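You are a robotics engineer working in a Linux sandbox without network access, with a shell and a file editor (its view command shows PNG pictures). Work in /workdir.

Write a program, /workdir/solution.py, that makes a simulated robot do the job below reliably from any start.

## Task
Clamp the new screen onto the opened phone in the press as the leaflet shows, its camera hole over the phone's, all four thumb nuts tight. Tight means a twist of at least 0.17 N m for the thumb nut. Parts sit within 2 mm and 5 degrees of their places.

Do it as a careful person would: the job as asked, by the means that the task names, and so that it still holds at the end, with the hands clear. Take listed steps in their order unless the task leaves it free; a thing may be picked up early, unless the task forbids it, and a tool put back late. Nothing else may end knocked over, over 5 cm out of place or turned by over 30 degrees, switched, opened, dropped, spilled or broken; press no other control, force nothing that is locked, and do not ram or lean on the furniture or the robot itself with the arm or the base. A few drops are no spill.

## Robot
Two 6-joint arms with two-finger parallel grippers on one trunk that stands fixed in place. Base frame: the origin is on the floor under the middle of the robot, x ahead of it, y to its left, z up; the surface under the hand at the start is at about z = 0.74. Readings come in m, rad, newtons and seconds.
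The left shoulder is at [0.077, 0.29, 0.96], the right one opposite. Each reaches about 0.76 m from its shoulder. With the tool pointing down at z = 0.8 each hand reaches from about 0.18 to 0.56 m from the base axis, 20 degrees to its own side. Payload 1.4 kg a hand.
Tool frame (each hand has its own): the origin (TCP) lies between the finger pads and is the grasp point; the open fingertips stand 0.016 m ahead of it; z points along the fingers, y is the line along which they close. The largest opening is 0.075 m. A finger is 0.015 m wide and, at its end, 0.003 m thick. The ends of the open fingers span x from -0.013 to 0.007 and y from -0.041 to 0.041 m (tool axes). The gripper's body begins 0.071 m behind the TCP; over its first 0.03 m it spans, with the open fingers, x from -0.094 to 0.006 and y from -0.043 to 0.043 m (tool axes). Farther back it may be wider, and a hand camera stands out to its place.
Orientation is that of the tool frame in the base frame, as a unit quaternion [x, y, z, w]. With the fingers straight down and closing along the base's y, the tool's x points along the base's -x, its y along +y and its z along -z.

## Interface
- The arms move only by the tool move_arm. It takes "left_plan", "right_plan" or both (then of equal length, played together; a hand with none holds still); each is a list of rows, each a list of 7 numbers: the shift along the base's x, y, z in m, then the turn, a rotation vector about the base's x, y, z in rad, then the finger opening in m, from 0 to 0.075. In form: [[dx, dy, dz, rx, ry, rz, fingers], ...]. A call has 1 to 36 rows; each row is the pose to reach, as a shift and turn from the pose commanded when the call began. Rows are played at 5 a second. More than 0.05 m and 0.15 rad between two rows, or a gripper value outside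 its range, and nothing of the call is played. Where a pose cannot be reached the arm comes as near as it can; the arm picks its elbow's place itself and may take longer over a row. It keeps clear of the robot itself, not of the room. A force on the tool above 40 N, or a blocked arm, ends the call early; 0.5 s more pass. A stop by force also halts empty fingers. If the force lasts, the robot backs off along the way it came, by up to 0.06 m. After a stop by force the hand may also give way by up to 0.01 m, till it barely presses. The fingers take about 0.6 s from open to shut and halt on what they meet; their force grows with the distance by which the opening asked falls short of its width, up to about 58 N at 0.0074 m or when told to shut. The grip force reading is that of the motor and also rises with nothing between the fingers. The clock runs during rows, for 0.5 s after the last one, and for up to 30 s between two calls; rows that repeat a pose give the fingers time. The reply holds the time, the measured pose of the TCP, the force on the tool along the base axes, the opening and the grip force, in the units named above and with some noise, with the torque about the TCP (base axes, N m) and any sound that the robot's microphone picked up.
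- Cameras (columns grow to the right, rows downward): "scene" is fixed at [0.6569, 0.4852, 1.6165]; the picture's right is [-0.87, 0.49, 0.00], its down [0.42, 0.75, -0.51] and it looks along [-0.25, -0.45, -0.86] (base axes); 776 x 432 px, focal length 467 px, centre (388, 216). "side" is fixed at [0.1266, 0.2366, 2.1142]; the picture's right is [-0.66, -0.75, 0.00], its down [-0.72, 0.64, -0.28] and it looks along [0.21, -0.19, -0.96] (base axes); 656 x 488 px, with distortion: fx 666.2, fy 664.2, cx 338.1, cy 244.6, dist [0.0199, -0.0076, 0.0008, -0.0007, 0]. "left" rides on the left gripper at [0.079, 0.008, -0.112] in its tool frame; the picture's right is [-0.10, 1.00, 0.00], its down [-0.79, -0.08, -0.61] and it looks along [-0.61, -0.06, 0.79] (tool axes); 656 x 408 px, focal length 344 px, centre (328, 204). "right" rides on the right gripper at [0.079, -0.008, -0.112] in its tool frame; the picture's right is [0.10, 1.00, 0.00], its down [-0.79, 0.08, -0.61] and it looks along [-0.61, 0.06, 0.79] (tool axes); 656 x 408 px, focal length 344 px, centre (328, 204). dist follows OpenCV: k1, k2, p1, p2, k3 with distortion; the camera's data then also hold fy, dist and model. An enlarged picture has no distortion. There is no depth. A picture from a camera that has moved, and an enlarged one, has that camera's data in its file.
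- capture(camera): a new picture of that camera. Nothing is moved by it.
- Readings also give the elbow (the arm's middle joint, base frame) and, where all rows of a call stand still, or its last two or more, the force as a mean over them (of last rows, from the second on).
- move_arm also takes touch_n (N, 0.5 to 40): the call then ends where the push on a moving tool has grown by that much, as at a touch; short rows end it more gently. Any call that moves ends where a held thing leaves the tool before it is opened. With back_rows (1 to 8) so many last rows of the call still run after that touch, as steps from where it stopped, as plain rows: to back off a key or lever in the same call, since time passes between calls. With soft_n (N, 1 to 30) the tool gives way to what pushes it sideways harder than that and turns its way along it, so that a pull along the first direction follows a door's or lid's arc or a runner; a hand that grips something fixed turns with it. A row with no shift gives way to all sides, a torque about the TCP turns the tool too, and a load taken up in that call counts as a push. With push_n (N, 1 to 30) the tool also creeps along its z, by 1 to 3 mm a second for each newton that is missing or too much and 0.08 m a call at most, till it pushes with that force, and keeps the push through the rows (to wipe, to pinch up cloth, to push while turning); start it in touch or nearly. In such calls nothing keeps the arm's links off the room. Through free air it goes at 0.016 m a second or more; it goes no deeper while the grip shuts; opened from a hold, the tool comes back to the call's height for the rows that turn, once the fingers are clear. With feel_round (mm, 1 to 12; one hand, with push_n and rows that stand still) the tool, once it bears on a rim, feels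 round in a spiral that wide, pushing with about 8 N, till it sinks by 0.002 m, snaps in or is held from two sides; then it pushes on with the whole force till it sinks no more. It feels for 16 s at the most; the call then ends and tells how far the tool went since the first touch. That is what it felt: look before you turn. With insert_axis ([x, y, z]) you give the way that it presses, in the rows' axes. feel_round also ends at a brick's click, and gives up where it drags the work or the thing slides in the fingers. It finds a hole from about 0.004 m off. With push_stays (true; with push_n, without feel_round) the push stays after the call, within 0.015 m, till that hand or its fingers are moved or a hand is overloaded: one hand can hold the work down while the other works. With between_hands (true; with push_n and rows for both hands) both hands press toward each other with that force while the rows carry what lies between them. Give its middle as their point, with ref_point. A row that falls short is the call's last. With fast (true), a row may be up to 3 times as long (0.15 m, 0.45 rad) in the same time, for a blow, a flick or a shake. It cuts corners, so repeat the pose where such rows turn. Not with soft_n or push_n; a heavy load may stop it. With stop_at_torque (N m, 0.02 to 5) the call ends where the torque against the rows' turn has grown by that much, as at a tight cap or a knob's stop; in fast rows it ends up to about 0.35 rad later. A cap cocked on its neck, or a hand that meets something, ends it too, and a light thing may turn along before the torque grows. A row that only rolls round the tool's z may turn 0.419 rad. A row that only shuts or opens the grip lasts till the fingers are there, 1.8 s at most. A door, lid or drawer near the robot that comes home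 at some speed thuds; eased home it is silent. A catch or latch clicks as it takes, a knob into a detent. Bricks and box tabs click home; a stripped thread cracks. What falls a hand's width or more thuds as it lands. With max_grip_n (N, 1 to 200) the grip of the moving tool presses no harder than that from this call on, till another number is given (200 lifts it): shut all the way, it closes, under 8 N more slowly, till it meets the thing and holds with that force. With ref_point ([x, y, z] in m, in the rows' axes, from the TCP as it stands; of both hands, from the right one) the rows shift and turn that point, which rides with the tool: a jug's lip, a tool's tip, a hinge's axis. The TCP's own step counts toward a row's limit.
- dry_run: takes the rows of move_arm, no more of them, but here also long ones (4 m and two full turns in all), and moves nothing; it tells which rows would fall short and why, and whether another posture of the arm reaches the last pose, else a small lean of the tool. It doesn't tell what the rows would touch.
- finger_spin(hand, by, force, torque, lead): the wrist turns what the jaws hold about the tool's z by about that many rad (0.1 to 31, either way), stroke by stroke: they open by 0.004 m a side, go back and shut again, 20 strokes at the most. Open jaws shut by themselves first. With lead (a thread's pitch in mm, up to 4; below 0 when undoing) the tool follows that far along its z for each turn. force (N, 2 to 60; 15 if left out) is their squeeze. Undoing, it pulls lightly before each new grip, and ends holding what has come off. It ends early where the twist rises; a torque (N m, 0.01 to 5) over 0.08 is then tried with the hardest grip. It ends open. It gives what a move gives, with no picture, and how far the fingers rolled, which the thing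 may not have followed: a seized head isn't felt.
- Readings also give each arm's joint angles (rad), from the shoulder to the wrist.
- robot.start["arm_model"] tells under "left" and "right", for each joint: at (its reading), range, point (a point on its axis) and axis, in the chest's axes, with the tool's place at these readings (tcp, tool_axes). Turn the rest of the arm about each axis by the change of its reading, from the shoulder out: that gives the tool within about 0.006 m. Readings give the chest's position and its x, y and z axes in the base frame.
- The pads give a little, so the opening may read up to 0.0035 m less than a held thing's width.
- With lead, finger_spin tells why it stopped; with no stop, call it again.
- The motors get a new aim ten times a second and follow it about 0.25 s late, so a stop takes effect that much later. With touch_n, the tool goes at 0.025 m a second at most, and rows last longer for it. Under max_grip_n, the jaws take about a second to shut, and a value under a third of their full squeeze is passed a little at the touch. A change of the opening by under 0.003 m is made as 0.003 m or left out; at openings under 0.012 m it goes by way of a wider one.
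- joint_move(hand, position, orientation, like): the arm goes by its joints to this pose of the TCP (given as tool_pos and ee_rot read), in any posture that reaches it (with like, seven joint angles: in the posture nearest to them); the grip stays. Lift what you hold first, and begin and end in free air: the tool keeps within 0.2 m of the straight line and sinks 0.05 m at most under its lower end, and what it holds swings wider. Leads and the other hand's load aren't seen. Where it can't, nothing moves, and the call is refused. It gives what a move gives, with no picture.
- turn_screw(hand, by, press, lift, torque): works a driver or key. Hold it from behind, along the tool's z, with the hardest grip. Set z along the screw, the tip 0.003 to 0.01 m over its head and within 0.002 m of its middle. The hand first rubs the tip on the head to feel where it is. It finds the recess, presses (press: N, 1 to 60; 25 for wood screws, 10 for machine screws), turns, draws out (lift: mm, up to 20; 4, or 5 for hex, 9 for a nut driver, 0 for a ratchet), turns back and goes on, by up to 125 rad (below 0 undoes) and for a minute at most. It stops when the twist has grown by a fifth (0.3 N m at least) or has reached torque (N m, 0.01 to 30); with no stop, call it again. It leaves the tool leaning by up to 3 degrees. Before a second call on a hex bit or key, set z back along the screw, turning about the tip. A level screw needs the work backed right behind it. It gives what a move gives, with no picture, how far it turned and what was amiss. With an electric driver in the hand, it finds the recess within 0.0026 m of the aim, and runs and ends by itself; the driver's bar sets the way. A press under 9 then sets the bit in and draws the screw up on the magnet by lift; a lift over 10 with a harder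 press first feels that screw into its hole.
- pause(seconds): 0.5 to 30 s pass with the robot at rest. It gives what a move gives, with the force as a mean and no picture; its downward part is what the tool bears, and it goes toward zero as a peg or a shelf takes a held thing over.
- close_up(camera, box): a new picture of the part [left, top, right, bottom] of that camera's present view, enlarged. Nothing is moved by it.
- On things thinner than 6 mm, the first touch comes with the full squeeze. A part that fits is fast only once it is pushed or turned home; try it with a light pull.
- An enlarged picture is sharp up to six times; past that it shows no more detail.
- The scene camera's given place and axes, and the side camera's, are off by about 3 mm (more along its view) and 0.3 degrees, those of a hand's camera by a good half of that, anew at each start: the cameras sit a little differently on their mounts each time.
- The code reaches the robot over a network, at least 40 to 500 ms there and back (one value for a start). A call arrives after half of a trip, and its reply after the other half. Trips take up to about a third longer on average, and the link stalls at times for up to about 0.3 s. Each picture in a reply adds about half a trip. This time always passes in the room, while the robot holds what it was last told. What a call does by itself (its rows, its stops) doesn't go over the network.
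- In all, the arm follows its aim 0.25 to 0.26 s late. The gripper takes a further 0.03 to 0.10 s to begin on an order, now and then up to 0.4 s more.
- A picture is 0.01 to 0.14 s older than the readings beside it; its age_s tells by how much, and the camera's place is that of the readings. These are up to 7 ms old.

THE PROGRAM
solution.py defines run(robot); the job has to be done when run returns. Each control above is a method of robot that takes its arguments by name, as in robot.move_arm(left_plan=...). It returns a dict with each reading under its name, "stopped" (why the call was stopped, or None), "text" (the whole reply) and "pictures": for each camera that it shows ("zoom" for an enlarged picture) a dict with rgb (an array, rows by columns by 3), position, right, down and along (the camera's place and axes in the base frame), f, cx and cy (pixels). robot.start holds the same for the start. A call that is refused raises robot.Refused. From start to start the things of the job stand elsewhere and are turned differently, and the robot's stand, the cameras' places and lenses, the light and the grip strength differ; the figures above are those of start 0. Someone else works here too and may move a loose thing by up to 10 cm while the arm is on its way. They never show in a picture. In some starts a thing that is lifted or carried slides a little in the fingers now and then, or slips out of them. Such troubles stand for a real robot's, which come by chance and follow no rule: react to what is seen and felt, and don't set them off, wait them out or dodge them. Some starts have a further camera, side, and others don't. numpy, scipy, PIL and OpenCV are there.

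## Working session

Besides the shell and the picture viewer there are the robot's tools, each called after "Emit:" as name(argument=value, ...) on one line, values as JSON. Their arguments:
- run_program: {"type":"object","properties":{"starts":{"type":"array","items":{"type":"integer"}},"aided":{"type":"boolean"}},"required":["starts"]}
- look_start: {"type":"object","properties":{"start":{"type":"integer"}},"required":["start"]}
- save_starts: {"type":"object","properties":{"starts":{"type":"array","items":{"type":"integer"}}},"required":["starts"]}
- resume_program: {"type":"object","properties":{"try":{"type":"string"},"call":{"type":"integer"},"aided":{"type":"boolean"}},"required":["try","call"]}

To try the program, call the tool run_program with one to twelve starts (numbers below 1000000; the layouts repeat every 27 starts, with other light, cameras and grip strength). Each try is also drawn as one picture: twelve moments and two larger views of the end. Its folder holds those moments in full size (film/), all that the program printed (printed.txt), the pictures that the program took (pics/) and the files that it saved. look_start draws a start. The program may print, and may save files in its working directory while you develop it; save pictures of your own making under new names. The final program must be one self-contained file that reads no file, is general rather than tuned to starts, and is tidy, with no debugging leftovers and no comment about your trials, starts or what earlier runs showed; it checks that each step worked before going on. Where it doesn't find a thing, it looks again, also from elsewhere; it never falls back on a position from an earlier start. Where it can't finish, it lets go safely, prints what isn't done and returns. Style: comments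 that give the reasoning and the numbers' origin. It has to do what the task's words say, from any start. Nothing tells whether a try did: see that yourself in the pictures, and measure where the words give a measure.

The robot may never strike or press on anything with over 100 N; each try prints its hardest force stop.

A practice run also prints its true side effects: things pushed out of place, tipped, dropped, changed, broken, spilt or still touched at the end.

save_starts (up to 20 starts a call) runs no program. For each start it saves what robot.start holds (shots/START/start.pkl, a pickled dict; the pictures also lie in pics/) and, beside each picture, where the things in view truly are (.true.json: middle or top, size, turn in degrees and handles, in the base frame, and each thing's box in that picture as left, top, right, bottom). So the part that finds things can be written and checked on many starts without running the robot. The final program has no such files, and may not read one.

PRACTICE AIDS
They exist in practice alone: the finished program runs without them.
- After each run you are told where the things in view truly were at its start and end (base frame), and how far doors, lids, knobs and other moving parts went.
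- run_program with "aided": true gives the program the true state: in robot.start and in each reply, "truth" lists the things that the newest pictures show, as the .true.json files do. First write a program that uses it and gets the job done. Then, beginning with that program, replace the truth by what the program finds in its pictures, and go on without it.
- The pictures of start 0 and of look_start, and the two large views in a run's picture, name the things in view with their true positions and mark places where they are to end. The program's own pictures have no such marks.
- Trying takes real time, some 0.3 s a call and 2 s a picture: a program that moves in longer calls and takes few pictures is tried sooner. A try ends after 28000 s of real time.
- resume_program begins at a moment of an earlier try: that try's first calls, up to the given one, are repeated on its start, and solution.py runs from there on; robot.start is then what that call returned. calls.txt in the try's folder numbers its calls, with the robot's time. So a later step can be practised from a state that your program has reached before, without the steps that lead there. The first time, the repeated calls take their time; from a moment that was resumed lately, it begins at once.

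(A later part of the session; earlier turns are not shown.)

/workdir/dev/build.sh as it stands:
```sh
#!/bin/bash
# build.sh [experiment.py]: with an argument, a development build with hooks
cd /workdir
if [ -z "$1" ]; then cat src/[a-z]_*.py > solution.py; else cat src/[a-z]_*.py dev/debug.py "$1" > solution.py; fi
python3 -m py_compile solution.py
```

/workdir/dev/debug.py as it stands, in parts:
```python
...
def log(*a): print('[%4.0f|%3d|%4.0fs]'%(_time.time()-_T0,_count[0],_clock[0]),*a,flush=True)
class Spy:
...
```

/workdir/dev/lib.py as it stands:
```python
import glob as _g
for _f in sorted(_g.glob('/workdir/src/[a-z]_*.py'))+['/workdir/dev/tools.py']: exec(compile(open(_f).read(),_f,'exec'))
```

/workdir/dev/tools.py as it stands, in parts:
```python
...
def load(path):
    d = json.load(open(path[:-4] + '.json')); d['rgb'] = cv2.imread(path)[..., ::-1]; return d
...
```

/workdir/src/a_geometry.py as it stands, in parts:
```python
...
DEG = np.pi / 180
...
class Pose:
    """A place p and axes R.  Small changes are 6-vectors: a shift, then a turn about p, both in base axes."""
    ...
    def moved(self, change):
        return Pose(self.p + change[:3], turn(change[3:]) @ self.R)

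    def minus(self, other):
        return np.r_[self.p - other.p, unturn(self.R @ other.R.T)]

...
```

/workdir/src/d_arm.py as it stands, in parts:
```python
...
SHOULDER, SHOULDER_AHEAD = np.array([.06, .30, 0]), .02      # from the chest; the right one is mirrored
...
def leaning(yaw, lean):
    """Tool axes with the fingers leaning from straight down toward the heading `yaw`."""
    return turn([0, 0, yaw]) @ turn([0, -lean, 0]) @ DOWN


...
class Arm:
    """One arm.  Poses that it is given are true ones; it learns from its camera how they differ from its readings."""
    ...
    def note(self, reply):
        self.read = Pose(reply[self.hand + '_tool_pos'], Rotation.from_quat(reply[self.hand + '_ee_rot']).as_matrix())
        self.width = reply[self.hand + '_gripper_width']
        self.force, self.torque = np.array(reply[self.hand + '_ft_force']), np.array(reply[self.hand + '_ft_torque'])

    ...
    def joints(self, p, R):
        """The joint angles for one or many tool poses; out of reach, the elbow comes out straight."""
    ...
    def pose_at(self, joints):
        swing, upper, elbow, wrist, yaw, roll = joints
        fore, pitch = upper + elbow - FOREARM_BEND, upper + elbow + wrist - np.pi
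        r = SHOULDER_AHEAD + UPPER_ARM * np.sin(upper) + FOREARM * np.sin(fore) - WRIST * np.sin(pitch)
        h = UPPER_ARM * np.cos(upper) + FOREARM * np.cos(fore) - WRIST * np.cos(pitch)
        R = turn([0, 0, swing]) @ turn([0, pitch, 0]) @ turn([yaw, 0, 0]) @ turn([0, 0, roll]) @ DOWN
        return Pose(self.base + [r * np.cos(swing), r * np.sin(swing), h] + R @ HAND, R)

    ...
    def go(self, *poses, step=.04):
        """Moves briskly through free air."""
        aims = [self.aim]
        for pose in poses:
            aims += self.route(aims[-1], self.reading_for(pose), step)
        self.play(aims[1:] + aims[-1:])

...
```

View /workdir/dev/m.png

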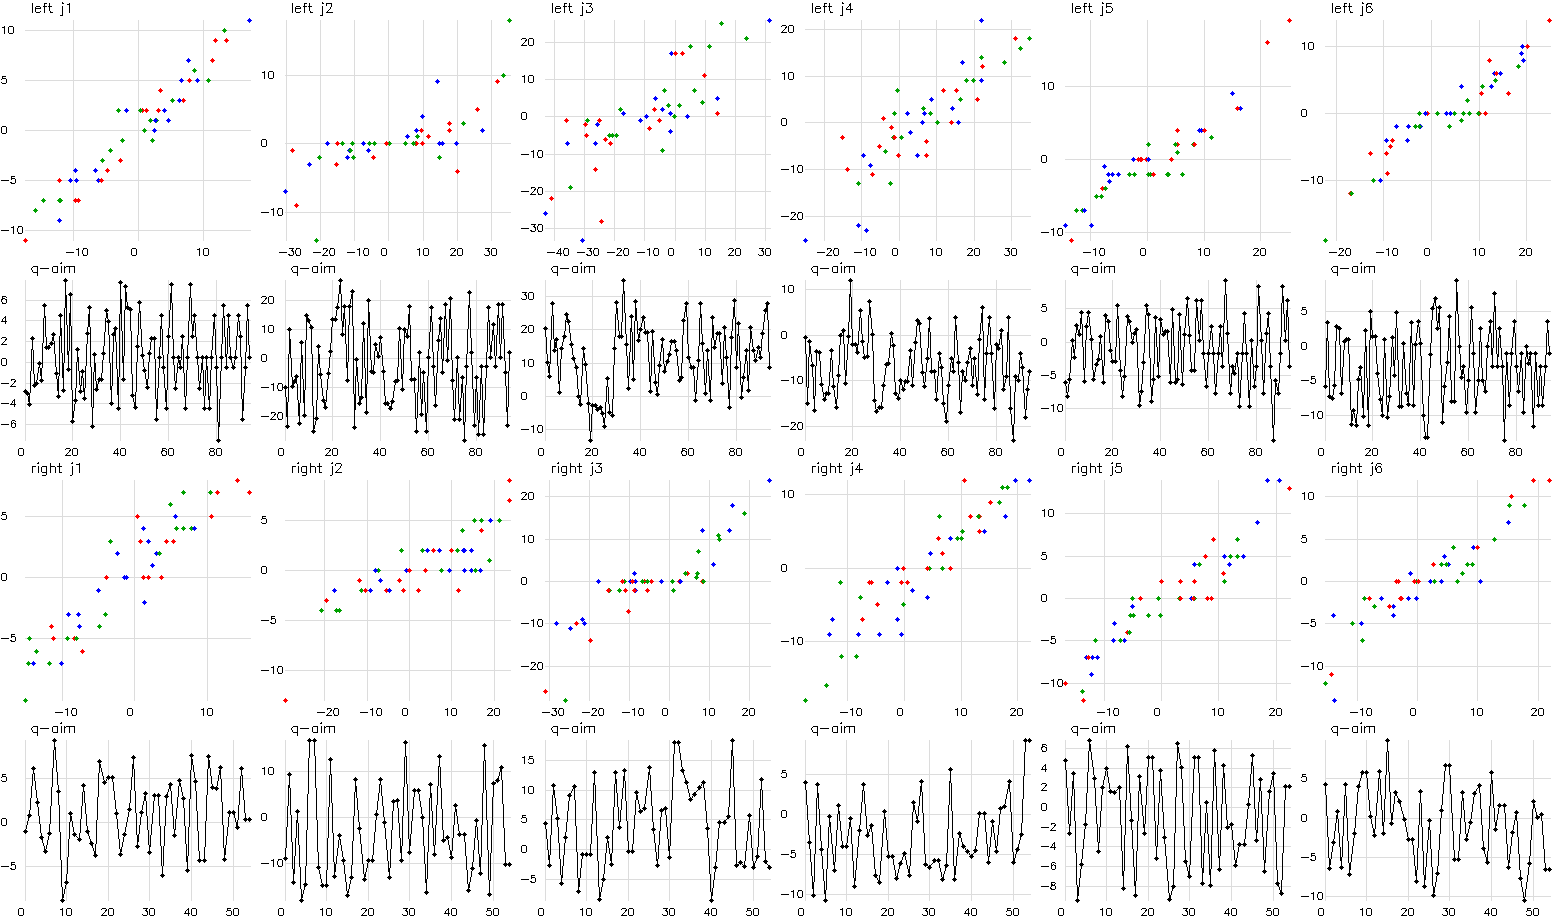

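```bash
cd /workdir && grep -l dither runs/*/solution.py | head; for r in 007 008 009; do echo == $r; sed -n '/^def run/,$p' runs/${r}_start0/solution.py | head -40; head -40 runs/${r}_start0/printed.txt | cut -c1-200; done
```

```text
runs/008_start0/solution.py
runs/009_start0/solution.py
runs/010_start0/solution.py
runs/011_start0/solution.py
runs/012_start0/solution.py
runs/013_start0/solution.py
runs/014_start10/solution.py
runs/014_start13/solution.py
runs/014_start2/solution.py
runs/014_start5/solution.py
== 007
def run(robot):
    L = Arm(robot,'left'); Rr = Arm(robot,'right')
    rng=np.random.default_rng(0); log=[]
    Rr.goto([0.28,-0.33,0.95],DOWN)
    for A,poses in [(L,[((0.50,0.09,0.83),0,14),((0.50,0.06,0.83),0,30),((0.45,0.09,0.87),0,5),((0.5,0.09,0.83),-30,20),((0.5,0.09,0.83),30,25)]),(Rr,[((0.49,0.08,0.83),0,42),((0.46,0.04,0.85),35,25),((0.42,0.05,0.86),0,25)])]:
        for p,yaw,tilt in poses:
            p=np.array(p); R=tool(np.radians(yaw),np.radians(tilt)); q0=ik(p,R,A.side); print(A.h,p,yaw,tilt,q0)
            A.goto(p,R,hold=2)
            for k in range(8):
                qc=q0+(rng.choice([-1,1],6)*rng.uniform(0.008,0.016,6) if k else 0)
                if k: A.goto(*fk(qc,A.side))
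                q1=A.q.copy()
                if k%4==1: A.take(robot.pause(seconds=2))
                pic=robot.capture(camera=A.h)['pictures'][A.h]
                log.append((A.h,qc,A.q.copy(),A.p.copy(),A.R.copy(),pic))
                print('  cmd',(qc-q0)*1000//1,'lag',((qc-A.q)*1000).round(1),'creep',((A.q-q1)*1000).round(1), 'reach' in A.rep['text'])
        A.goto([0.28,0.33*A.side,0.95],DOWN)
    pickle.dump(log,open('log.pkl','wb'))
left [0.5  0.09 0.83] 0 14 [-0.4431  0.8974  1.115   0.9077  0.1039  0.4316]
  cmd [0. 0. 0. 0. 0. 0.] lag [  4.7  13.3  -4.   -5.8   7.  -13.3] creep [0. 0. 0. 0. 0. 0.] False
  cmd [  8.  14.  15. -13. -14. -13.] lag [  5.2  15.8  -0.6  -3.5  -1.9 -11. ] creep [ 0.9  1.2  5.1 -4.5 -1.  -0.7] False
  cmd [ 14.   8. -14.   9.  14. -13.] lag [  3.6   9.6 -19.   12.3   6.9  -4.3] creep [0. 0. 0. 0. 0. 0.] False
  cmd [ -9. -14. -14. -13. -12. -16.] lag [ -7.4 -11.6  -9.6   4.7  -5.4  -7. ] creep [0. 0. 0. 0. 0. 0.] False
  cmd [ 13.  11. -10.  13.  12.  10.] lag [ 6.7 12.  -6.3 10.7  7.8  5.7] creep [0. 0. 0. 0. 0. 0.] False
  cmd [-11. -13.  10.  12. -11.  11.] lag [ -3.3 -12.7  -0.6   6.1  -1.9   3.8] creep [-2.7  2.5 -4.6  3.1 -2.5 -1.1] False
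  cmd [ -9.  14. -15. -10.  15.   8.] lag [ -0.2  14.8 -20.2   3.6   7.    1.3] creep [0. 0. 0. 0. 0. 0.] False
  cmd [ 14. -10.   8. -12.   9.  -9.] lag [ 9.1 -7.8 -4.1  4.8  1.6 -4.3] creep [0. 0. 0. 0. 0. 0.] False
left [0.5  0.06 0.83] 0 30 [-0.546   0.7279  1.468   0.4873  0.2627  0.4844]
  cmd [0. 0. 0. 0. 0. 0.] lag [ -3.8 -18.7   9.7  -9.8   9.6   7.3] creep [0. 0. 0. 0. 0. 0.] False
  cmd [ 9. 15. 10. -9. 13. 15.] lag [ 2.2 -4.3  8.9 -8.7  7.8 10.6] creep [ 0.1 -0.5  0.9 -0.4 -0.  -0.1] False
  cmd [-12. -13. -16.  15. -12. -15.] lag [ -7.7 -20.3  -9.9   0.4  -2.9  -5.5] creep [0. 0. 0. 0. 0. 0.] False
  cmd [-12. -14. -14.  15.  -9.  13.] lag [ -7.3 -17.1  -8.4   1.5  -0.1   8.2] creep [0. 0. 0. 0. 0. 0.] False
  cmd [ 14.  15.  15.   9.  15. -16.] lag [ 4.3 12.7  1.1  3.   6.4 -9.8] creep [0. 0. 0. 0. 0. 0.] False
  cmd [-15.  15. -11. -13. -12. -16.] lag [ -5.1  12.3 -16.5   1.9  -3.6  -9.4] creep [-1.4 -0.3  1.6 -2.7  1.5  0.8] False
  cmd [  8. -14.   8.  14. -13.  15.] lag [  9.2 -14.    1.4   1.6  -3.8   5.7] creep [0. 0. 0. 0. 0. 0.] False
  cmd [-11. -12. -16.  12.  10. -10.] lag [ -5.5 -13.7  -1.5  -4.2   9.1  -9.4] creep [0. 0. 0. 0. 0. 0.] False
left [0.45 0.09 0.87] 0 5 [-0.4643  0.8169  1.103   1.1436  0.039   0.4628]
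  cmd [0. 0. 0. 0. 0. 0.] lag [  5.7  17.4 -15.2   8.8  -6.4  -9.2] creep [0. 0. 0. 0. 0. 0.] False
  cmd [-11.  12. -13. -15. -13. -11.] lag [  0.2  12.6  -2.3  -9.7  -7.1 -10.8] creep [ 0.6  2.4 -3.8  3.1 -1.  -0.5] False
  cmd [-16. -11. -13.  12.  14.   9.] lag [-4.7 -8.  -4.  11.6  6.7  6.8] creep [0. 0. 0. 0. 0. 0.] False
  cmd [ 14. -12. -15.   8.  10.  -9.] lag [ 2.6 -9.7 -1.5 -1.2  2.1 -8.2] creep [0. 0. 0. 0. 0. 0.] False
  cmd [-16.   9.  14.  -9.  11.  11.] lag [-7.2 12.6 -5.8  2.7  2.1  3.3] creep [0. 0. 0. 0. 0. 0.] False
  cmd [-11. -11. -15.  15.  12.  10.] lag [ -1.7  -7.1 -17.6   7.8   1.4   4.2] creep [ 0.2 -2.2  2.5 -3.  -1.  -2.2] False
  cmd [ 15.  14.  13. -16. -16. -14.] lag [ 3.  16.8 -1.3  0.2 -0.6 -6.5] creep [0. 0. 0. 0. 0. 0.] False
  cmd [ 13.  13.   9. -12.  15. -13.] lag [ 0.4 14.1 -7.2  1.6  6.7 -7.3] creep [0. 0. 0. 0. 0. 0.] False
left [0.5  0.09 0.83] -30 20 [-0.4427  0.7836  1.3339  0.676  -0.0276 -0.076 ]
  cmd [0. 0. 0. 0. 0. 0.] lag [  6.5 -17.1   6.  -10.5 -10.9  -9.5] creep [0. 0. 0. 0. 0. 0.] False
  cmd [ 12.   8.  15. -13.   8.  14.] lag [  3.9  -9.7  11.3 -11.4  -0.5   4.3] creep [ 0.1  0.1 -1.   0.9 -0.  -0.1] False
  cmd [  9.  13.   9.  12.  12. -16.] lag [ 3.  -4.1  2.7 10.5  3.9 -6.1] creep [0. 0. 0. 0. 0. 0.] False
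  cmd [-10. -12.   8. -14.   8.  11.] lag [ -1.3 -19.7   3.3  -6.9  -0.4   6.5] creep [0. 0. 0. 0. 0. 0.] False
  cmd [ 14.  15. -10.  -9.   8.  14.] lag [  4.8   5.4 -12.4  -1.8   3.8   6.3] creep [0. 0. 0. 0. 0. 0.] False
  cmd [ 13.  10.  13. -12. -13. -15.] lag [ 3.1  0.9  9.2 -5.7 -9.1 -4.6] creep [ 0.1  0.4  1.4  0.1 -0.4 -0. ] False
  cmd [-15. -12. -16.   9. -16. -15.] lag [ -6.4 -18.8 -16.5   9.2  -5.7  -5.1] creep [0. 0. 0. 0. 0. 0.] False
  cmd [ 13. -16.   8.  14. -12.  10.] lag [  5.  -17.3   8.    0.7  -0.8   8.3] creep [0. 0. 0. 0. 0. 0.] False
left [0.5  0.09 0.83] 30 25 [-0.4985  0.8108  1.284   0.8082  0.3689  0.9774]
  cmd [0. 0. 0. 0. 0. 0.] lag [-3.3 12.7 -6.   7.2  4.9 10.6] creep [0. 0. 0. 0. 0. 0.] False
  cmd [ 11.  15.  -9.  13. -15. -15.] lag [  2.6  14.1 -12.7  13.1  -3.3  -1.6] creep [ 0.3  0.3 -0.1 -0.3 -0.1 -0.3] False
  cmd [ 10. -12.  12.   8.  11.  -9.] lag [  0.8 -10.8  -1.4   7.6   8.8   3.5] creep [0. 0. 0. 0. 0. 0.] False
== 008
def run(robot):
    np.set_printoptions(precision=1)
    L = Arm(robot,'left'); Rr = Arm(robot,'right')
    rng=np.random.default_rng(0); A=L
    p=np.array((0.50,0.06,0.85)); R=tool(0,np.radians(28)); q0=ik(p,R,A.side)
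    def rep(tag,qc):
        pc,Rc=fk(qc,A.side); print(tag,'err',(A.p-pc)*1000,'rot',np.degrees(logR(A.R@Rc.T)),'q',(A.q-qc)*1000)
    A.goto(p,R,hold=2); rep('arrive',q0)
    for k in range(6):
        A.take(robot.pause(seconds=0.5 if k<3 else 4)); rep('pause',q0)
    for k in range(3):
        A.goto(p,R); rep('same',q0)
    B=np.array([8,18,12,10,10,10])*1e-3*np.array([1,1,-1,1,1,1])
    for mode in (1,2):
      for k in range(5):
        qc=q0+rng.uniform(-0.003,0.003,6)
        P=[]
        for i,a in enumerate(np.linspace(1.5,0,12)):
            P+=[(*fk(qc+B*a*(-1)**i,A.side),A.g)]*mode
        A.play(P); rep('dither%d'%mode,qc)
    # slow ramp in each joint
    for j in range(5):
        qc=q0.copy(); out=[]
        for d in [4]*7+[-4]*12+[4]*5:
            qc[j]+=d*1e-3*(1.5 if j==1 else 1); A.play([(*fk(qc,A.side),A.g)]); out.append(((qc-q0)[j]*1000,*((A.q-q0)*1000)))
        print('joint',j); print(np.array(out).T)
arrive err [-3.2  2.1  2.9] rot [-0.6  0.3  0.4] q [  4.1 -17.9  17.6   2.3  -9.2   8.5]
pause err [-3.2  2.1  2.9] rot [-0.6  0.3  0.4] q [  4.1 -17.9  17.6   2.3  -9.2   8.5]
pause err [-3.2  2.   2.9] rot [-0.7  0.3  0.3] q [  4.5 -18.7  19.1   0.3 -11.5   6.4]
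pause err [-3.2  1.9  2.9] rot [-0.7  0.3  0.3] q [  4.3 -18.5  18.7   0.5 -11.5   6.5]
pause err [-3.   1.7  3. ] rot [-0.7  0.3  0.3] q [  4.2 -17.5  16.6   1.7 -11.4   6.7]
pause err [-2.8  1.6  3.1] rot [-0.7  0.3  0.3] q [  4.2 -16.8  14.9   2.6 -11.4   6.7]
pause err [-2.7  1.4  3.1] rot [-0.7  0.3  0.3] q [  3.9 -16.   13.6   3.2 -11.3   6.9]
same err [-2.7  1.4  3.1] rot [-0.7  0.3  0.3] q [  3.9 -16.   13.6   3.2 -11.3   6.9]
same err [-2.7  1.4  3.1] rot [-0.7  0.3  0.3] q [  3.9 -16.   13.6   3.2 -11.3   6.9]
same err [-2.7  1.3  3.1] rot [-0.7  0.3  0.3] q [  3.7 -15.8  13.2   3.4 -11.2   7.1]
dither1 err [-0.8 -0.1 -2.5] rot [ 0.2  0.3 -0.1] q [-0.9  5.   0.4 -0.2 -0.4 -0.9]
dither1 err [-0.9  0.7 -1.4] rot [ 0.2  0.2 -0. ] q [-0.2  1.3  2.6  0.5  1.1 -1.1]
dither1 err [-1.5  0.7 -2.4] rot [0.2 0.2 0.1] q [-0.7  0.6  7.6 -3.1  1.6  1.8]
dither1 err [-1.7  0.7 -2.4] rot [ 0.2  0.3 -0.2] q [-0.6  0.2  7.9 -2.9 -1.  -3.3]
dither1 err [-0.5 -0.  -2.7] rot [ 0.   0.1 -0.1] q [-0.4  3.2  4.9 -6.  -0.6 -0.4]
dither2 err [-0.3  0.7 -1.5] rot [ 0.   0.1 -0. ] q [ 1.1  0.4  5.3 -4.9 -0.9 -1. ]
dither2 err [-0.8  0.5 -1.1] rot [0.1 0.2 0.1] q [ 0.1  0.4  3.2 -0.4  0.2  1.8]
dither2 err [ 0.   0.8 -1.5] rot [0.  0.  0.1] q [ 1.3  1.2  3.9 -4.   0.3  0. ]
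dither2 err [ 0.1  0.2 -0.4] rot [-0.1 -0.1  0.1] q [ 0.5 -0.9  3.4 -3.8  0.   2.2]
dither2 err [-0.2  0.6 -0.7] rot [0.1 0.1 0. ] q [ 0.8  0.6  1.2 -0.1  0.1 -0.8]
joint 0
[[  4.    8.   12.   16.   20.   24.   28.   24.   20.   16.   12.    8.    4.    0.   -4.   -8.  -12.  -16.  -20.  -16.  -12.   -8.   -4.    0. ]
 [  2.2   4.8   6.1  10.3  15.5  20.3  24.7  23.2  21.5  20.1  18.1  14.2   8.7   2.5  -0.8  -4.3  -6.7 -10.8 -14.5 -13.3 -10.4  -8.8  -7.3  -3.2]
 [  0.2   0.2  -1.4  -1.4  -1.6  -0.9  -2.2  -2.1  -2.7  -0.9  -0.2  -0.4  -2.2  -0.6  -0.5  -2.3  -1.   -1.1  -1.   -1.4  -0.9  -0.4  -1.4  -0.7]
 [ -1.2  -2.2   2.3   2.8   4.    3.2   4.9   4.4   5.6   3.1   1.5   1.8   4.9   0.8   1.6   4.8   1.5   3.5   1.6   2.3   2.3   1.9   2.8   1.9]
 [  5.1   5.9  -3.9  -4.8  -5.6  -4.9  -5.9  -5.4  -6.7  -4.2  -3.   -3.7  -6.1  -2.4  -3.   -6.1  -1.8  -4.4  -2.   -2.3  -3.5  -4.   -3.8  -3.1]
 [ -1.1  -1.7  -0.6  -1.5  -1.1  -0.1  -1.1  -0.9  -2.3  -3.1  -2.7  -3.6  -1.3   0.8  -2.9  -1.9  -1.8  -3.1  -2.   -2.   -3.2  -3.9  -3.7  -2.8]
 [ -1.4  -1.9  -2.2  -2.2  -3.3  -2.   -2.1  -2.8  -2.9  -3.1  -3.3  -3.4  -2.7   1.1   1.2  -1.9   0.8  -1.1   0.3   1.2  -1.5  -3.   -0.5  -0.6]]
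joint 1
[[  6.   12.   18.   24.   30.   36.   42.   36.   30.   24.   18.   12.    6.    0.   -6.  -12.  -18.  -24.  -30.  -24.  -18.  -12.   -6.    0. ]
 [ -3.8  -3.4  -2.6  -3.3  -3.7  -3.2  -2.6  -2.9  -2.7  -2.4  -2.2  -2.1  -4.   -3.1  -2.8  -2.7  -2.3  -2.   -2.   -2.4  -2.4  -1.7  -1.7  -1.9]
 [ -0.1  -1.8   0.9   5.3  17.7  22.5  29.6  29.6  28.3  28.2  28.3  27.3  24.6  19.7  14.3   9.1   3.7  -1.   -8.7  -9.1  -8.9  -9.5  -8.9  -6.9]
 [  1.1   5.1   2.5   3.7   5.2   3.2   4.9   4.3   5.7   5.4   3.3   3.8   1.6   1.9   1.3   1.6   1.5  -1.6  -0.9   0.1   0.6   1.7   2.7  -0.7]
 [  3.1  -4.9  -2.3  -3.2   0.6   2.2  -0.4  -1.4  -1.3  -1.3   1.    1.3   1.9   1.2   1.9   0.8   0.6   3.3   3.2   0.8  -0.2  -1.6  -3.2   1.2]
 [ -1.2  -2.3  -2.5  -2.3  -0.8  -1.1  -3.   -2.   -1.7  -2.2  -1.9  -2.3  -0.8  -2.4  -2.6  -1.2  -2.3  -2.1  -2.8  -1.   -1.5  -3.1  -3.1  -2.8]
 [  0.4   1.7  -0.8   0.4   0.7   0.9  -0.6  -0.8   1.1  -1.2   0.6  -1.5   1.6   2.4  -0.6   0.3   1.5   0.5  -0.3   1.6  -0.4   1.2   1.2  -0.3]]
joint 2
[[  4.    8.   12.   16.   20.   24.   28.   24.   20.   16.   12.    8.    4.    0.   -4.   -8.  -12.  -16.  -20.  -16.  -12.   -8.   -4.    0. ]
 [ -1.9  -1.7  -2.1  -1.7  -1.7  -2.9  -1.7  -1.7  -2.   -2.3  -2.1  -4.2  -0.4  -1.4  -0.7  -1.5  -1.5  -1.3  -0.1  -0.3  -0.3  -0.2  -0.7   0.1]
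 [ -7.6  -9.2  -9.1 -10.1  -9.4  -8.7  -9.7  -9.6  -8.6  -7.9  -7.9  -9.2  -7.9  -6.8  -7.6  -8.1  -7.9  -8.6  -6.3  -6.1  -8.   -6.3  -7.9  -7.3]
== 009
def run(robot):
    L = Arm(robot,'left'); Rr = Arm(robot,'right'); A=L
    def look(tag, zoom=True):
        r=robot.close_up(camera='left',box=[228,90,428,215]) if zoom else robot.capture(camera='left')
        r2=robot.capture(camera='scene')
        t=nearest({'truth':r2['truth']+r['truth']},'nut',A.p); print(tag,A.p,A.w,A.f,A.t,t['centre'],t['yaw'],t['tilt'],t['foot_top_z'],last(A.rep)); return t
    R=tool(np.radians(-20),np.radians(18))
    n=np.array([0.426,-0.033,0.754]); z=R[:,2]
    A.goto(n-0.010*z+[0,0,0.05],R,g=0.04); settle(A,n-0.010*z+[0,0,0.02],R); look('above')
    A.goto(n-0.010*z,R,step=0.005); settle(A,n-0.010*z,R,tries=1); look('at')
    A.goto(A.cp,g=0.0,hold=1,max_grip_n=25); look('gripped')
    A.shift([0,0,0.07]); t=look('lifted')
    s=np.array([0.468,0.14,0.798+0.0075+0.008])
    A.goto(s-0.01*z+[0,0,0.01]); p=s-0.01*z
    for k in range(3):
        settle(A,p,R); t=look('over'); e=s-t['centre']
        if np.abs(e).max()<0.0009: break
        p=p+e
    for k in range(5):
        p=p-[0,0,0.003]; dither(A,p,R,amp=0.9,n=6); look('down')
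    A.goto(A.cp,g=0.04,hold=1); look('open')
    A.shift([0,0,0.04]); look('up')
above [ 0.4256 -0.0328  0.7865] 0.04 [-1.  -0.3 -0.1] [-0.02  0.   -0.03] [0.426, -0.033, 0.751] -95.0 0 [0.744, 0.759] []
at [ 0.4227 -0.0313  0.7632] 0.04 [-0.3  0.7  0.4] [-0.01  0.    0.01] [0.426, -0.033, 0.751] -95.0 0 [0.744, 0.759] []
gripped [ 0.423  -0.0312  0.7634] 0.0227 [0.  0.3 0.7] [-0.02 -0.04  0.  ] [0.426, -0.031, 0.752] -94.0 0 [0.744, 0.759] []
lifted [ 0.4213 -0.0295  0.8226] 0.0227 [-0.2  0.  -0.9] [ 0.   -0.02 -0.02] [0.424, -0.029, 0.81] -94.0 1 [0.803, 0.818] []
over [0.4643 0.1417 0.8215] 0.0227 [ 0.2  0.5 -0.3] [ 0.03 -0.01 -0.01] [0.467, 0.142, 0.812] -94.0 0 [0.804, 0.819] []
over [0.4646 0.1383 0.8238] 0.0227 [-0.1 -0.1  0. ] [ 0.   -0.02 -0.01] [0.467, 0.138, 0.814] -94.0 0 [0.806, 0.822] []
over [0.4688 0.1404 0.8258] 0.0227 [-0.5  0.  -0.8] [ 0.04 -0.01  0.  ] [0.472, 0.14, 0.816] -94.0 0 [0.809, 0.824] []
down [0.4622 0.1414 0.8158] 0.0227 [ 0.   0.6 -0.3] [ 0.04  0.01 -0.05] [0.465, 0.141, 0.806] -94.0 0 [0.798, 0.814] []
down [0.4639 0.1409 0.8142] 0.0227 [0.1 0.2 0.4] [-0.02 -0.01 -0.03] [0.467, 0.14, 0.805] -94.0 1 [0.797, 0.812] []
down [0.4643 0.1403 0.8124] 0.0227 [-0.4  0.1  0.1] [ 0.   -0.04 -0.02] [0.467, 0.14, 0.803] -94.0 1 [0.795, 0.811] []
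down [0.4646 0.1401 0.8088] 0.0227 [ 0.5  0.6 -1.5] [-0.11 -0.02 -0.02] [0.468, 0.14, 0.799] -94.0 0 [0.792, 0.807] []
down [0.4648 0.1405 0.8086] 0.0227 [-0.9  0.3  0.5] [-0.04 -0.06  0.  ] [0.468, 0.14, 0.799] -94.0 0 [0.792, 0.807] []
open [0.4646 0.1401 0.8086] 0.0398 [-0.4  1.1 -0.7] [-0.01 -0.04  0.  ] [0.468, 0.14, 0.799] -94.0 0 [0.792, 0.807] []
up [0.4606 0.1427 0.8378] 0.0398 [ 0.   0.2 -0.9] [-0.01 -0.06 -0.01] [0.468, 0.14, 0.799] -94.0 0 [0.792, 0.807] []
```

```bash
cd /workdir && cat > dev/an5.py <<'EOF'
import pickle,numpy as np,sys,cv2
np.set_printoptions(precision=0,suppress=True,linewidth=200,formatter={'float':lambda x:'%4.0f'%x})
D=pickle.load(open('runs/018_start7/log.pkl','rb'))
d=[x for x in D if x[0]=='left']
sg=np.array([-1,1,1,1,1,1]);off=np.array([0,0,0,0,-np.pi/2,0])
Q=np.array([np.array(x[4])[[0,1,3,4,5,6]]*sg+off for x in d]); A=np.array([x[2][-1] for x in d]); q0=A[-1]
for k in list(range(0,40))+list(range(55,75)):
    print(k,d[k][1].ljust(5),len(d[k][2]),'aim',(A[k]-q0)[1:4]*1e3,'q',(Q[k]-q0)[1:4]*1e3,'lag',(A[k]-Q[k])[1:4]*1e3,'F',d[k][6].round(1).tolist(), '%.1f'%(d[k][8]-d[k-1][8]))
EOF
python3 dev/an5.py
```

```text
0 step  1 aim [ -12  -16  -15] q [ -23    7  -16] lag [  11  -22    2] F [-2.2, 2.4, -0.3] -227.9
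1 step  2 aim [  12    1   13] q [ -13   14   -3] lag [  24  -12   16] F [-0.8, -0.2, 0.4] 0.9
2 step  3 aim [ -24    8  -10] q [ -15   16  -12] lag [  -9   -8    2] F [1.6, -0.8, -1.0] 1.2
3 step  1 aim [  -4  -16  -11] q [ -15   14  -19] lag [  11  -30    8] F [0.1, 1.3, -0.3] 0.8
4 step  2 aim [  -6   17   14] q [ -15   33   -3] lag [   9  -16   17] F [-0.9, 0.6, 0.9] 0.9
5 step  3 aim [  -6  -12    7] q [ -13    7    2] lag [   7  -19    5] F [-1.4, 0.6, 0.2] 1.2
6 step  1 aim [  20   15   -4] q [  -4   18   -9] lag [  23   -3    5] F [-0.9, 0.5, 0.8] 0.9
7 step  2 aim [  -8   -4   12] q [  -4   13   -0] lag [  -5  -16   12] F [0.9, -0.6, -0.6] 0.9
8 step  3 aim [  17   10   -8] q [  -4   30  -23] lag [  21  -20   15] F [0.7, -0.1, 1.2] 1.2
9 step  1 aim [ -18   -2    9] q [  -4   25   -5] lag [ -14  -26   14] F [0.2, -0.5, 0.1] 0.8
10 pause 1 aim [ -18   -2    9] q [  -6   23   -5] lag [ -12  -24   14] F [-0.1, -0.2, 0.0] 3.6
11 step  2 aim [ -15  -14    2] q [  -6    4   -2] lag [ -10  -18    4] F [-2.6, 0.9, -1.1] 0.9
12 step  3 aim [  23   -5  -12] q [  -4    9  -24] lag [  26  -13   12] F [0.7, 0.4, 0.1] 1.2
13 step  1 aim [  23   -0   -2] q [   1   11  -19] lag [  22  -11   17] F [-0.6, 0.5, 0.5] 0.8
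14 step  2 aim [  -2    9   -0] q [   1   11  -10] lag [  -3   -2   10] F [-0.5, -0.9, -0.1] 0.9
15 step  3 aim [  12    7   13] q [   5    7   12] lag [   7    0    1] F [-1.2, 1.4, 0.3] 1.2
16 step  1 aim [  24  -16   11] q [   8   -0   11] lag [  15  -16   -0] F [-2.1, 1.6, 0.9] 0.8
17 step  2 aim [  24   13   10] q [   6   25   -2] lag [  18  -11   12] F [0.5, 0.7, -0.1] 0.9
18 step  3 aim [  22   -8    1] q [  15   -8   -0] lag [   6    0    1] F [0.3, -0.6, -0.3] 1.3
19 step  1 aim [  12    4  -14] q [  13   -7   -3] lag [  -2   11  -11] F [0.9, -0.8, -0.4] 0.7
20 step  2 aim [   1   15  -13] q [  13   14  -16] lag [ -13    1    3] F [1.4, -1.4, 0.3] 1.0
21 pause 1 aim [   1   15  -13] q [  13   14  -16] lag [ -13    1    3] F [0.6, -0.9, -1.1] 3.6
22 step  3 aim [  -4   16    2] q [  13   14   -3] lag [ -17    2    5] F [-0.2, -0.2, -0.2] 1.1
23 step  1 aim [ -14  -13   -6] q [  12  -14   -2] lag [ -26    2   -4] F [-1.2, 1.8, -0.3] 0.8
24 step  2 aim [   3   -7   -3] q [  10  -10   -5] lag [  -7    3    2] F [1.9, -1.8, -0.9] 1.0
25 step  3 aim [  -7    2    3] q [  10   -5   -3] lag [ -17    7    6] F [-0.1, -0.4, 0.4] 1.2
26 step  1 aim [  21  -16   10] q [  12   -8    4] lag [   8   -7    6] F [-1.8, 1.6, -0.5] 0.7
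27 step  2 aim [  -7  -14    5] q [  10  -17   11] lag [ -17    3   -6] F [0.6, -1.3, 0.1] 1.0
28 step  3 aim [ -19   12  -13] q [   3    9  -14] lag [ -22    4    1] F [1.6, -2.1, -0.3] 1.2
29 step  1 aim [  24    9   -6] q [  -1   26  -21] lag [  25  -16   15] F [1.7, -1.2, 0.3] 0.8
30 step  2 aim [   1   -5   15] q [  -1   25   -3] lag [   1  -30   18] F [-0.3, -0.9, -1.0] 0.9
31 step  3 aim [  16    6   14] q [  -1   26   -3] lag [  16  -20   17] F [-0.9, 0.3, 0.4] 1.2
32 pause 1 aim [  16    6   14] q [   1   26   -3] lag [  14  -20   17] F [-0.1, 0.4, -0.2] 3.5
33 step  1 aim [ -13  -12    5] q [  -2   25   -7] lag [ -11  -37   12] F [-1.3, 0.6, 0.0] 0.8
34 step  2 aim [  21    2    2] q [   1   20   -5] lag [  19  -18    7] F [-1.4, 2.0, 0.1] 1.0
35 step  3 aim [ -21   16    2] q [  -2   21   -5] lag [ -19   -4    7] F [1.5, -0.1, 0.3] 1.1
36 step  1 aim [   5   -6   -9] q [  -1   20  -10] lag [   5  -26    1] F [0.9, -0.8, 0.0] 0.8
37 step  2 aim [   5   16  -13] q [  -1   23  -16] lag [   6   -7    3] F [0.9, 0.3, 0.5] 1.0
38 step  3 aim [  -6  -15    7] q [  -2   16   -7] lag [  -4  -31   14] F [-0.4, 0.8, -0.4] 1.2
39 step  1 aim [  -1   14    8] q [  -2   33   -7] lag [   0  -19   15] F [2.8, -1.9, -0.7] 0.7
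55 off   2 aim [  26   17   15] q [  -1   33   -0] lag [  26  -16   15] F [-1.0, 0.7, -0.1] 1.0
56 A     26 aim [   0    0    0] q [   1    7   -5] lag [  -1   -7    5] F [1.2, -0.7, -0.9] 5.7
57 off   2 aim [  26   17   15] q [   5   25    7] lag [  20   -8    8] F [0.8, 0.1, 0.6] 1.0
58 A     26 aim [   0    0    0] q [  -6   25  -16] lag [   6  -25   16] F [1.1, -1.9, -0.5] 5.7
59 off   2 aim [  26  -17   15] q [  -1   13   -5] lag [  26  -30   20] F [-1.8, 1.5, 0.1] 1.0
60 A     26 aim [   0    0    0] q [  -1   14  -12] lag [   1  -14   12] F [0.0, -0.9, -0.1] 5.9
61 off   2 aim [ -26   17  -15] q [  -9   28  -21] lag [ -17  -11    6] F [-0.4, 0.7, -0.4] 0.9
62 A     26 aim [   0    0    0] q [  -4   11   -9] lag [   4  -11    9] F [0.1, -0.2, -0.1] 5.9
63 off   2 aim [  26   17  -15] q [   8   18  -12] lag [  17   -1   -3] F [-2.6, 2.3, -0.3] 1.0
64 A     26 aim [   0    0    0] q [   5   13   -7] lag [  -5  -13    7] F [-0.2, -0.4, -0.4] 5.7
65 off   2 aim [ -26  -17   15] q [ -13   13   -3] lag [ -13  -30   18] F [0.2, -0.3, -0.8] 1.0
66 B     34 aim [   0    0    0] q [  -6   18   -9] lag [   6  -18    9] F [-0.6, -0.3, -0.2] 7.4
67 off   2 aim [ -26   17   15] q [  -8   20    4] lag [ -18   -3   11] F [1.3, -2.1, -0.2] 1.0
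68 B     34 aim [   0    0    0] q [  -2   16   -7] lag [   2  -16    7] F [-2.8, 1.3, -0.1] 7.3
69 off   2 aim [ -26   17   15] q [  -6   18   11] lag [ -20   -1    4] F [0.8, -0.8, -0.4] 1.0
70 B     34 aim [   0    0    0] q [  -9   26  -12] lag [   9  -26   12] F [-1.8, 1.1, 0.4] 7.4
71 off   2 aim [  26  -17  -15] q [   3   -0  -21] lag [  22  -17    6] F [1.4, -2.0, -0.3] 1.1
72 B     34 aim [   0    0    0] q [  -1   21  -14] lag [   1  -21   14] F [1.3, -0.7, -0.1] 7.3
73 off   2 aim [  26  -17  -15] q [   3    4  -17] lag [  22  -21    2] F [-0.2, -0.2, 0.3] 1.0
74 B     34 aim [   0    0    0] q [  -8    6    5] lag [   8   -6   -5] F [-1.0, 0.6, -0.5] 7.4
```

```bash
cd /workdir && cat > dev/an6.py <<'EOF'
exec(open('/workdir/dev/lib.py').read())
D=pickle.load(open('runs/018_start7/log.pkl','rb'))
class A0(Arm):
    def __init__(s,side): s.base=np.array([0,0,.96])+SHOULDER*[1,side,1]
for hand,side,sg,off in [('left',1,[-1,1,1,1,1,1],[0,0,0,0,-np.pi/2,0]),('right',-1,[1,1,1,1,-1,-1],[0,0,0,0,np.pi/2,0])]:
    arm=A0(side); d=[x for x in D if x[0]==hand][:55]
    Q=np.array([np.array(x[4])[[0,1,3,4,5,6]]*sg+off for x in d])
    for rp,rr in [(1e-9,1e-9),(1e-3,1e-9),(1e-3,1e-3),(1e-4,1e-3),(1e-3,1e-2),(1e-9,1e-2),(5e-4,1e-3),(2e-3,1e-3)]:
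        P=[arm.pose_at(x[2][-1]) for x in d]; C=[P[0]]
        for a,b in zip(P,P[1:]):
            r=b.minus(a); r=np.r_[np.round(r[:3]/rp)*rp,np.round(r[3:]/rr)*rr]; C.append(C[-1].moved(r))
        A=np.array([arm.joints(c.p,c.R) for c in C])
        out=[]
        for j in range(6):
            best=min((np.std(Q[1:,j]-np.clip(Q[:-1,j],A[1:,j]+o-b,A[1:,j]+o+b))*1e3,b*1e3) for o in np.arange(-.03,.03,.001) for b in np.arange(0,.026,.001))
            out.append('%.1f(b%2.0f)'%best)
        print(hand,rp,rr,*out)
EOF
python3 dev/an6.py
```

```text
left 1e-09 1e-09 1.8(b 4) 2.9(b20) 7.8(b10) 5.0(b 5) 1.5(b 5) 1.8(b 6)
left 0.001 1e-09 1.8(b 4) 3.3(b25) 9.0(b14) 5.3(b 6) 1.6(b 5) 1.9(b 7)
left 0.001 0.001 1.9(b 4) 3.3(b25) 9.1(b14) 5.6(b 6) 1.8(b 5) 2.1(b 7)
left 0.0001 0.001 1.8(b 4) 2.8(b21) 7.8(b10) 5.2(b 5) 1.7(b 5) 2.0(b 7)
left 0.001 0.01 2.6(b 5) 3.5(b25) 10.3(b25) 7.8(b17) 3.6(b19) 4.2(b25)
left 1e-09 0.01 2.3(b 4) 3.0(b25) 10.0(b25) 7.6(b17) 3.6(b19) 4.2(b25)
left 0.0005 0.001 1.8(b 4) 2.9(b20) 8.3(b11) 5.5(b 5) 1.7(b 5) 2.0(b 7)
left 0.002 0.001 2.1(b 4) 4.7(b25) 11.5(b25) 7.6(b17) 1.8(b 5) 2.2(b 7)
right 1e-09 1e-09 2.2(b 5) 1.8(b15) 3.4(b 7) 3.2(b 4) 1.9(b 6) 1.9(b 6)
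right 0.001 1e-09 2.4(b 5) 1.8(b16) 4.7(b 8) 3.8(b 6) 1.9(b 6) 2.1(b 6)
right 0.001 0.001 2.4(b 5) 1.8(b15) 4.9(b 9) 3.8(b 6) 2.1(b 6) 2.2(b 7)
right 0.0001 0.001 2.2(b 5) 1.7(b15) 3.7(b 7) 3.3(b 4) 2.1(b 6) 2.1(b 6)
right 0.001 0.01 2.9(b 7) 3.3(b25) 7.2(b25) 6.3(b25) 5.2(b18) 3.5(b 8)
right 1e-09 0.01 2.9(b10) 3.3(b25) 7.1(b25) 6.4(b23) 5.2(b18) 3.5(b 7)
right 0.0005 0.001 2.2(b 5) 1.9(b15) 4.0(b 8) 3.1(b 4) 2.1(b 6) 2.2(b 6)
right 0.002 0.001 2.8(b 7) 2.4(b21) 6.8(b25) 5.5(b12) 2.2(b 6) 2.5(b 8)
```

```bash
cd /workdir && cat > dev/x2.py <<'EOF'
import pickle
def run(robot):
    R=Spy(robot); data=[]
    np.set_printoptions(precision=1,suppress=True,linewidth=200,formatter={'float':lambda x:'%5.1f'%x})
    sg=np.array([-1,1,1,1,1,1]);off=np.array([0,0,0,0,-np.pi/2,0])
    for hand,p,lean in [('left',(.52,0,.80),24)]:
        arm=Arm(R,hand); G=Pose(p,leaning(0,lean*DEG)); arm.go(G)
        q0=arm.joints(G.p,G.R)
        def do(tag,qs,**k):
            aims=[arm.pose_at(q) for q in qs]
            rows=[[*map(float,a.minus(arm.aim)),.075] for a in aims]
            rep=R.move_arm(**{hand+'_plan':rows},**k); arm.note(rep); arm.aim=aims[-1]
            J=np.array(rep[hand+'_joint angles'])[[0,1,3,4,5,6]]*sg+off
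            if tag: print(tag,(J-q0)*1e3,(arm.read.p-p)*1e3,'%.1f'%rep['time_s'])
        B=np.array([20,50,-50,30,20,20])*1e-3
        for k in range(8): do('',[q0-B]*2); do('one row  ',[q0])
        for k in range(6): do('',[q0-B]*2); do('six rows ',[q0]*6)
        for k in range(6): do('one call ',[q0-B]*2+[q0])
        for k in range(4): do('zero rows',[q0]*3)
        for k in range(8): do('tiny rows',[q0+1e-4*(-1)**i for i in range(4)])
        for k in range(6): do('ramp     ',[q0-B]*2+[q0-B*(1-i/10) for i in range(11)])
        for k in range(5): do('fast     ',[q0-B]*2+[q0],fast=True)
        for k in range(5): do('touch    ',[q0-B]*2+[q0],touch_n=30)
EOF
dev/build.sh dev/x2.py
```

```text
(no output)
```

Emit:
run_program(starts=[7], aided=true)

```text
start 7: the program ran to its end; ended at 93 s after 63 calls; force stops 0; side effects: none; picture: runs/019_start7/film.png
truly, at the start (base frame, m): red press pad middle [0.514, -0.283, 0.748], turned -93.0 degrees; gold opened phone middle [0.52, 0.166, 0.748], turned -85.0 degrees; white-rimmed screen middle [0.474, 0.178, 0.754], turned -130.0 degrees; clear press plate middle [0.52, -0.175, 0.762], turned -93.0 degrees; thumb nut middle [0.418, -0.128, 0.751], turned -93.0 degrees; thumb nut middle [0.416, -0.18, 0.751], turned -93.0 degrees; thumb nut middle [0.413, -0.231, 0.751], turned -93.0 degrees; thumb nut middle [0.41, -0.283, 0.751], turned -93.0 degrees; blue parts tray middle [0.493, -0.21, 0.745], turned -93.0 degrees; screen press bed middle [0.51, -0.01, 0.769], turned -90.0 degrees; blue parts tray middle [0.516, 0.212, 0.745], turned -85.0 degrees
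truly, at the end (base frame, m): red press pad middle [0.514, -0.283, 0.748], turned -93.0 degrees; gold opened phone middle [0.52, 0.166, 0.748], turned -85.0 degrees; white-rimmed screen middle [0.474, 0.178, 0.754], turned -130.0 degrees; clear press plate middle [0.52, -0.175, 0.762], turned -93.0 degrees; thumb nut middle [0.418, -0.128, 0.751], turned -93.0 degrees; thumb nut middle [0.416, -0.18, 0.751], turned -93.0 degrees; thumb nut middle [0.413, -0.231, 0.751], turned -93.0 degrees; thumb nut middle [0.41, -0.283, 0.751], turned -93.0 degrees; screen press bed middle [0.51, -0.01, 0.769], turned -90.0 degrees; blue parts tray middle [0.493, -0.21, 0.745], turned -93.0 degrees; blue parts tray middle [0.516, 0.212, 0.745], turned -85.0 degrees; screen press leaflet middle [0.772, -0.054, 0.873], turned -92.0 degrees
 -1.3   4.0] 33.3
one call  [ -2.6 -21.6  25.7 -16.0  -6.7  -7.8] [ -1.7  -1.8   4.4] 34.5
one call  [ -2.6 -26.6  38.7 -23.0  -6.7  -9.8] [ -2.3  -1.2   4.1] 35.6
one call  [ -4.6 -24.6  27.7 -16.0  -5.7  -5.8] [ -1.8  -2.3   5.5] 36.8
one call  [ -6.6 -19.6   5.7  -3.0  -5.7  -4.8] [ -0.4  -4.7   8.6] 38.0
one call  [ -6.6 -17.6  12.7  -7.0  -5.7  -4.8] [ -1.8  -4.3   6.1] 39.1
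one call  [ -6.6 -22.6  25.7 -12.0  -8.7  -5.8] [ -3.4  -2.8   4.5] 40.5
zero rows [ -4.6 -22.6  24.7 -10.0  -8.7  -5.8] [ -3.2  -2.5   4.9] 41.7
zero rows [ -4.6 -22.6  24.7 -10.0  -8.7  -5.8] [ -3.1  -2.5   4.9] 42.8
zero rows [ -4.6 -21.6  24.7 -10.0  -8.7  -5.8] [ -3.0  -2.5   4.9] 44.0
zero rows [ -4.6 -17.6  19.7  -9.0  -6.7  -5.8] [ -2.2  -3.0   4.1] 45.2
tiny rows [ -4.6 -14.6   8.7  -7.0  -6.7  -4.8] [ -0.7  -3.5   5.3] 46.5
tiny rows [ -2.6 -10.6   6.7  -5.0  -6.7  -5.8] [ -0.5  -2.8   4.3] 47.9
tiny rows [ -2.6 -12.6   6.7  -5.0  -6.7  -4.8] [ -0.5  -2.9   4.7] 49.3
tiny rows [ -2.6 -12.6   6.7  -5.0  -6.7  -4.8] [ -0.6  -2.8   4.4] 50.6
tiny rows [ -2.6 -10.6   6.7  -5.0  -6.7  -4.8] [ -0.5  -2.8   4.4] 52.0
tiny rows [ -2.6 -10.6   5.7  -3.0  -6.7  -4.8] [ -0.8  -2.7   4.3] 53.4
tiny rows [ -0.6 -10.6   5.7  -3.0  -6.7  -4.8] [ -0.4  -2.2   4.2] 54.8
tiny rows [ -0.6 -10.6   5.7  -3.0  -6.7  -4.8] [ -0.5  -2.3   4.1] 56.1
ramp      [ -4.6 -21.6  20.7 -14.0  -6.7  -7.8] [ -1.7  -3.3   5.2] 59.3
ramp      [ -2.6 -19.6  17.7 -10.0  -6.7  -7.8] [ -1.3  -2.4   5.6] 62.5
ramp      [ -2.6 -12.6   5.7  -0.0 -10.7  -5.8] [ -1.3  -2.6   4.8] 65.6
ramp      [ -0.6 -17.6  15.7 -12.0  -8.7  -7.8] [ -0.2  -2.2   5.0] 68.8
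ramp      [ -2.6 -10.6  -0.3   2.0  -8.7  -5.8] [ -0.6  -3.0   5.9] 72.0
ramp      [ -4.6 -17.6  13.7  -9.0  -8.7  -7.8] [ -1.2  -3.1   5.0] 75.2
fast      [ -7.6 -24.6  20.7 -12.0  -1.7  -4.8] [ -1.7  -4.5   7.5] 76.3
fast      [ -6.6 -22.6  29.7 -14.0  -5.7  -4.8] [ -3.2  -2.9   4.3] 77.6
fast      [ -4.6 -19.6  19.7 -10.0  -8.7  -7.8] [ -1.6  -3.1   5.1] 78.8
fast      [ -4.6 -21.6  20.7 -10.0  -6.7  -7.8] [ -1.6  -2.4   5.6] 80.0
fast      [ -4.6 -12.6   5.7  -3.0  -3.7  -7.8] [ -0.5  -2.6   4.9] 81.2
touch     [ -0.6  -8.6  -1.3   2.0  -8.7  -7.8] [  0.5  -2.6   5.5] 83.5
touch     [ -2.6 -17.6  17.7 -14.0  -5.7 -12.8] [ -0.5  -1.8   4.3] 86.0
touch     [ -2.6 -17.6  12.7  -7.0  -6.7  -9.8] [ -0.7  -2.5   6.1] 88.3
touch     [ -0.6  -8.6  -1.3  -2.0  -8.7 -11.8] [  0.7  -2.5   5.4] 90.5
touch     [ -0.6 -17.6  17.7 -16.0 -10.7 -12.8] [  0.1  -2.2   4.6] 92.8
```

```bash
cd /workdir && cat > dev/x2.py <<'EOF'
import pickle
def run(robot):
    R=Spy(robot); data=[]
    hand='left'; arm=Arm(R,hand); G=Pose((.40,.1,.86),leaning(0,15*DEG)); arm.go(G)
    q0=arm.joints(G.p,G.R); q=q0.copy()
    def do(tag,qs,**k):
        aims=[arm.pose_at(q) for q in qs]
        rows=[[*map(float,a.minus(arm.aim)),.075] for a in aims]
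        rep=R.move_arm(**{hand+'_plan':rows},**k); arm.note(rep); arm.aim=aims[-1]
        data.append((tag,qs[-1].copy(),arm.read.minus(arm.aim),rep[hand+'_joint angles'],rep['time_s']))
    d=np.array([6,6,-7,7,6,6])*1e-3
    for tag,sign,rows,wait in [('1',1,1,0),('5',-1,5,0),('w',1,1,6)]:
        q=q+sign*d*7; do('',[q])
        for k in range(24):
            if wait: R.pause(seconds=wait)
            q=q+sign*d; do(tag,[q]*rows)
    pickle.dump(data,open('log.pkl','wb'))
EOF
dev/build.sh dev/x2.py
```

```text
(no output)
```

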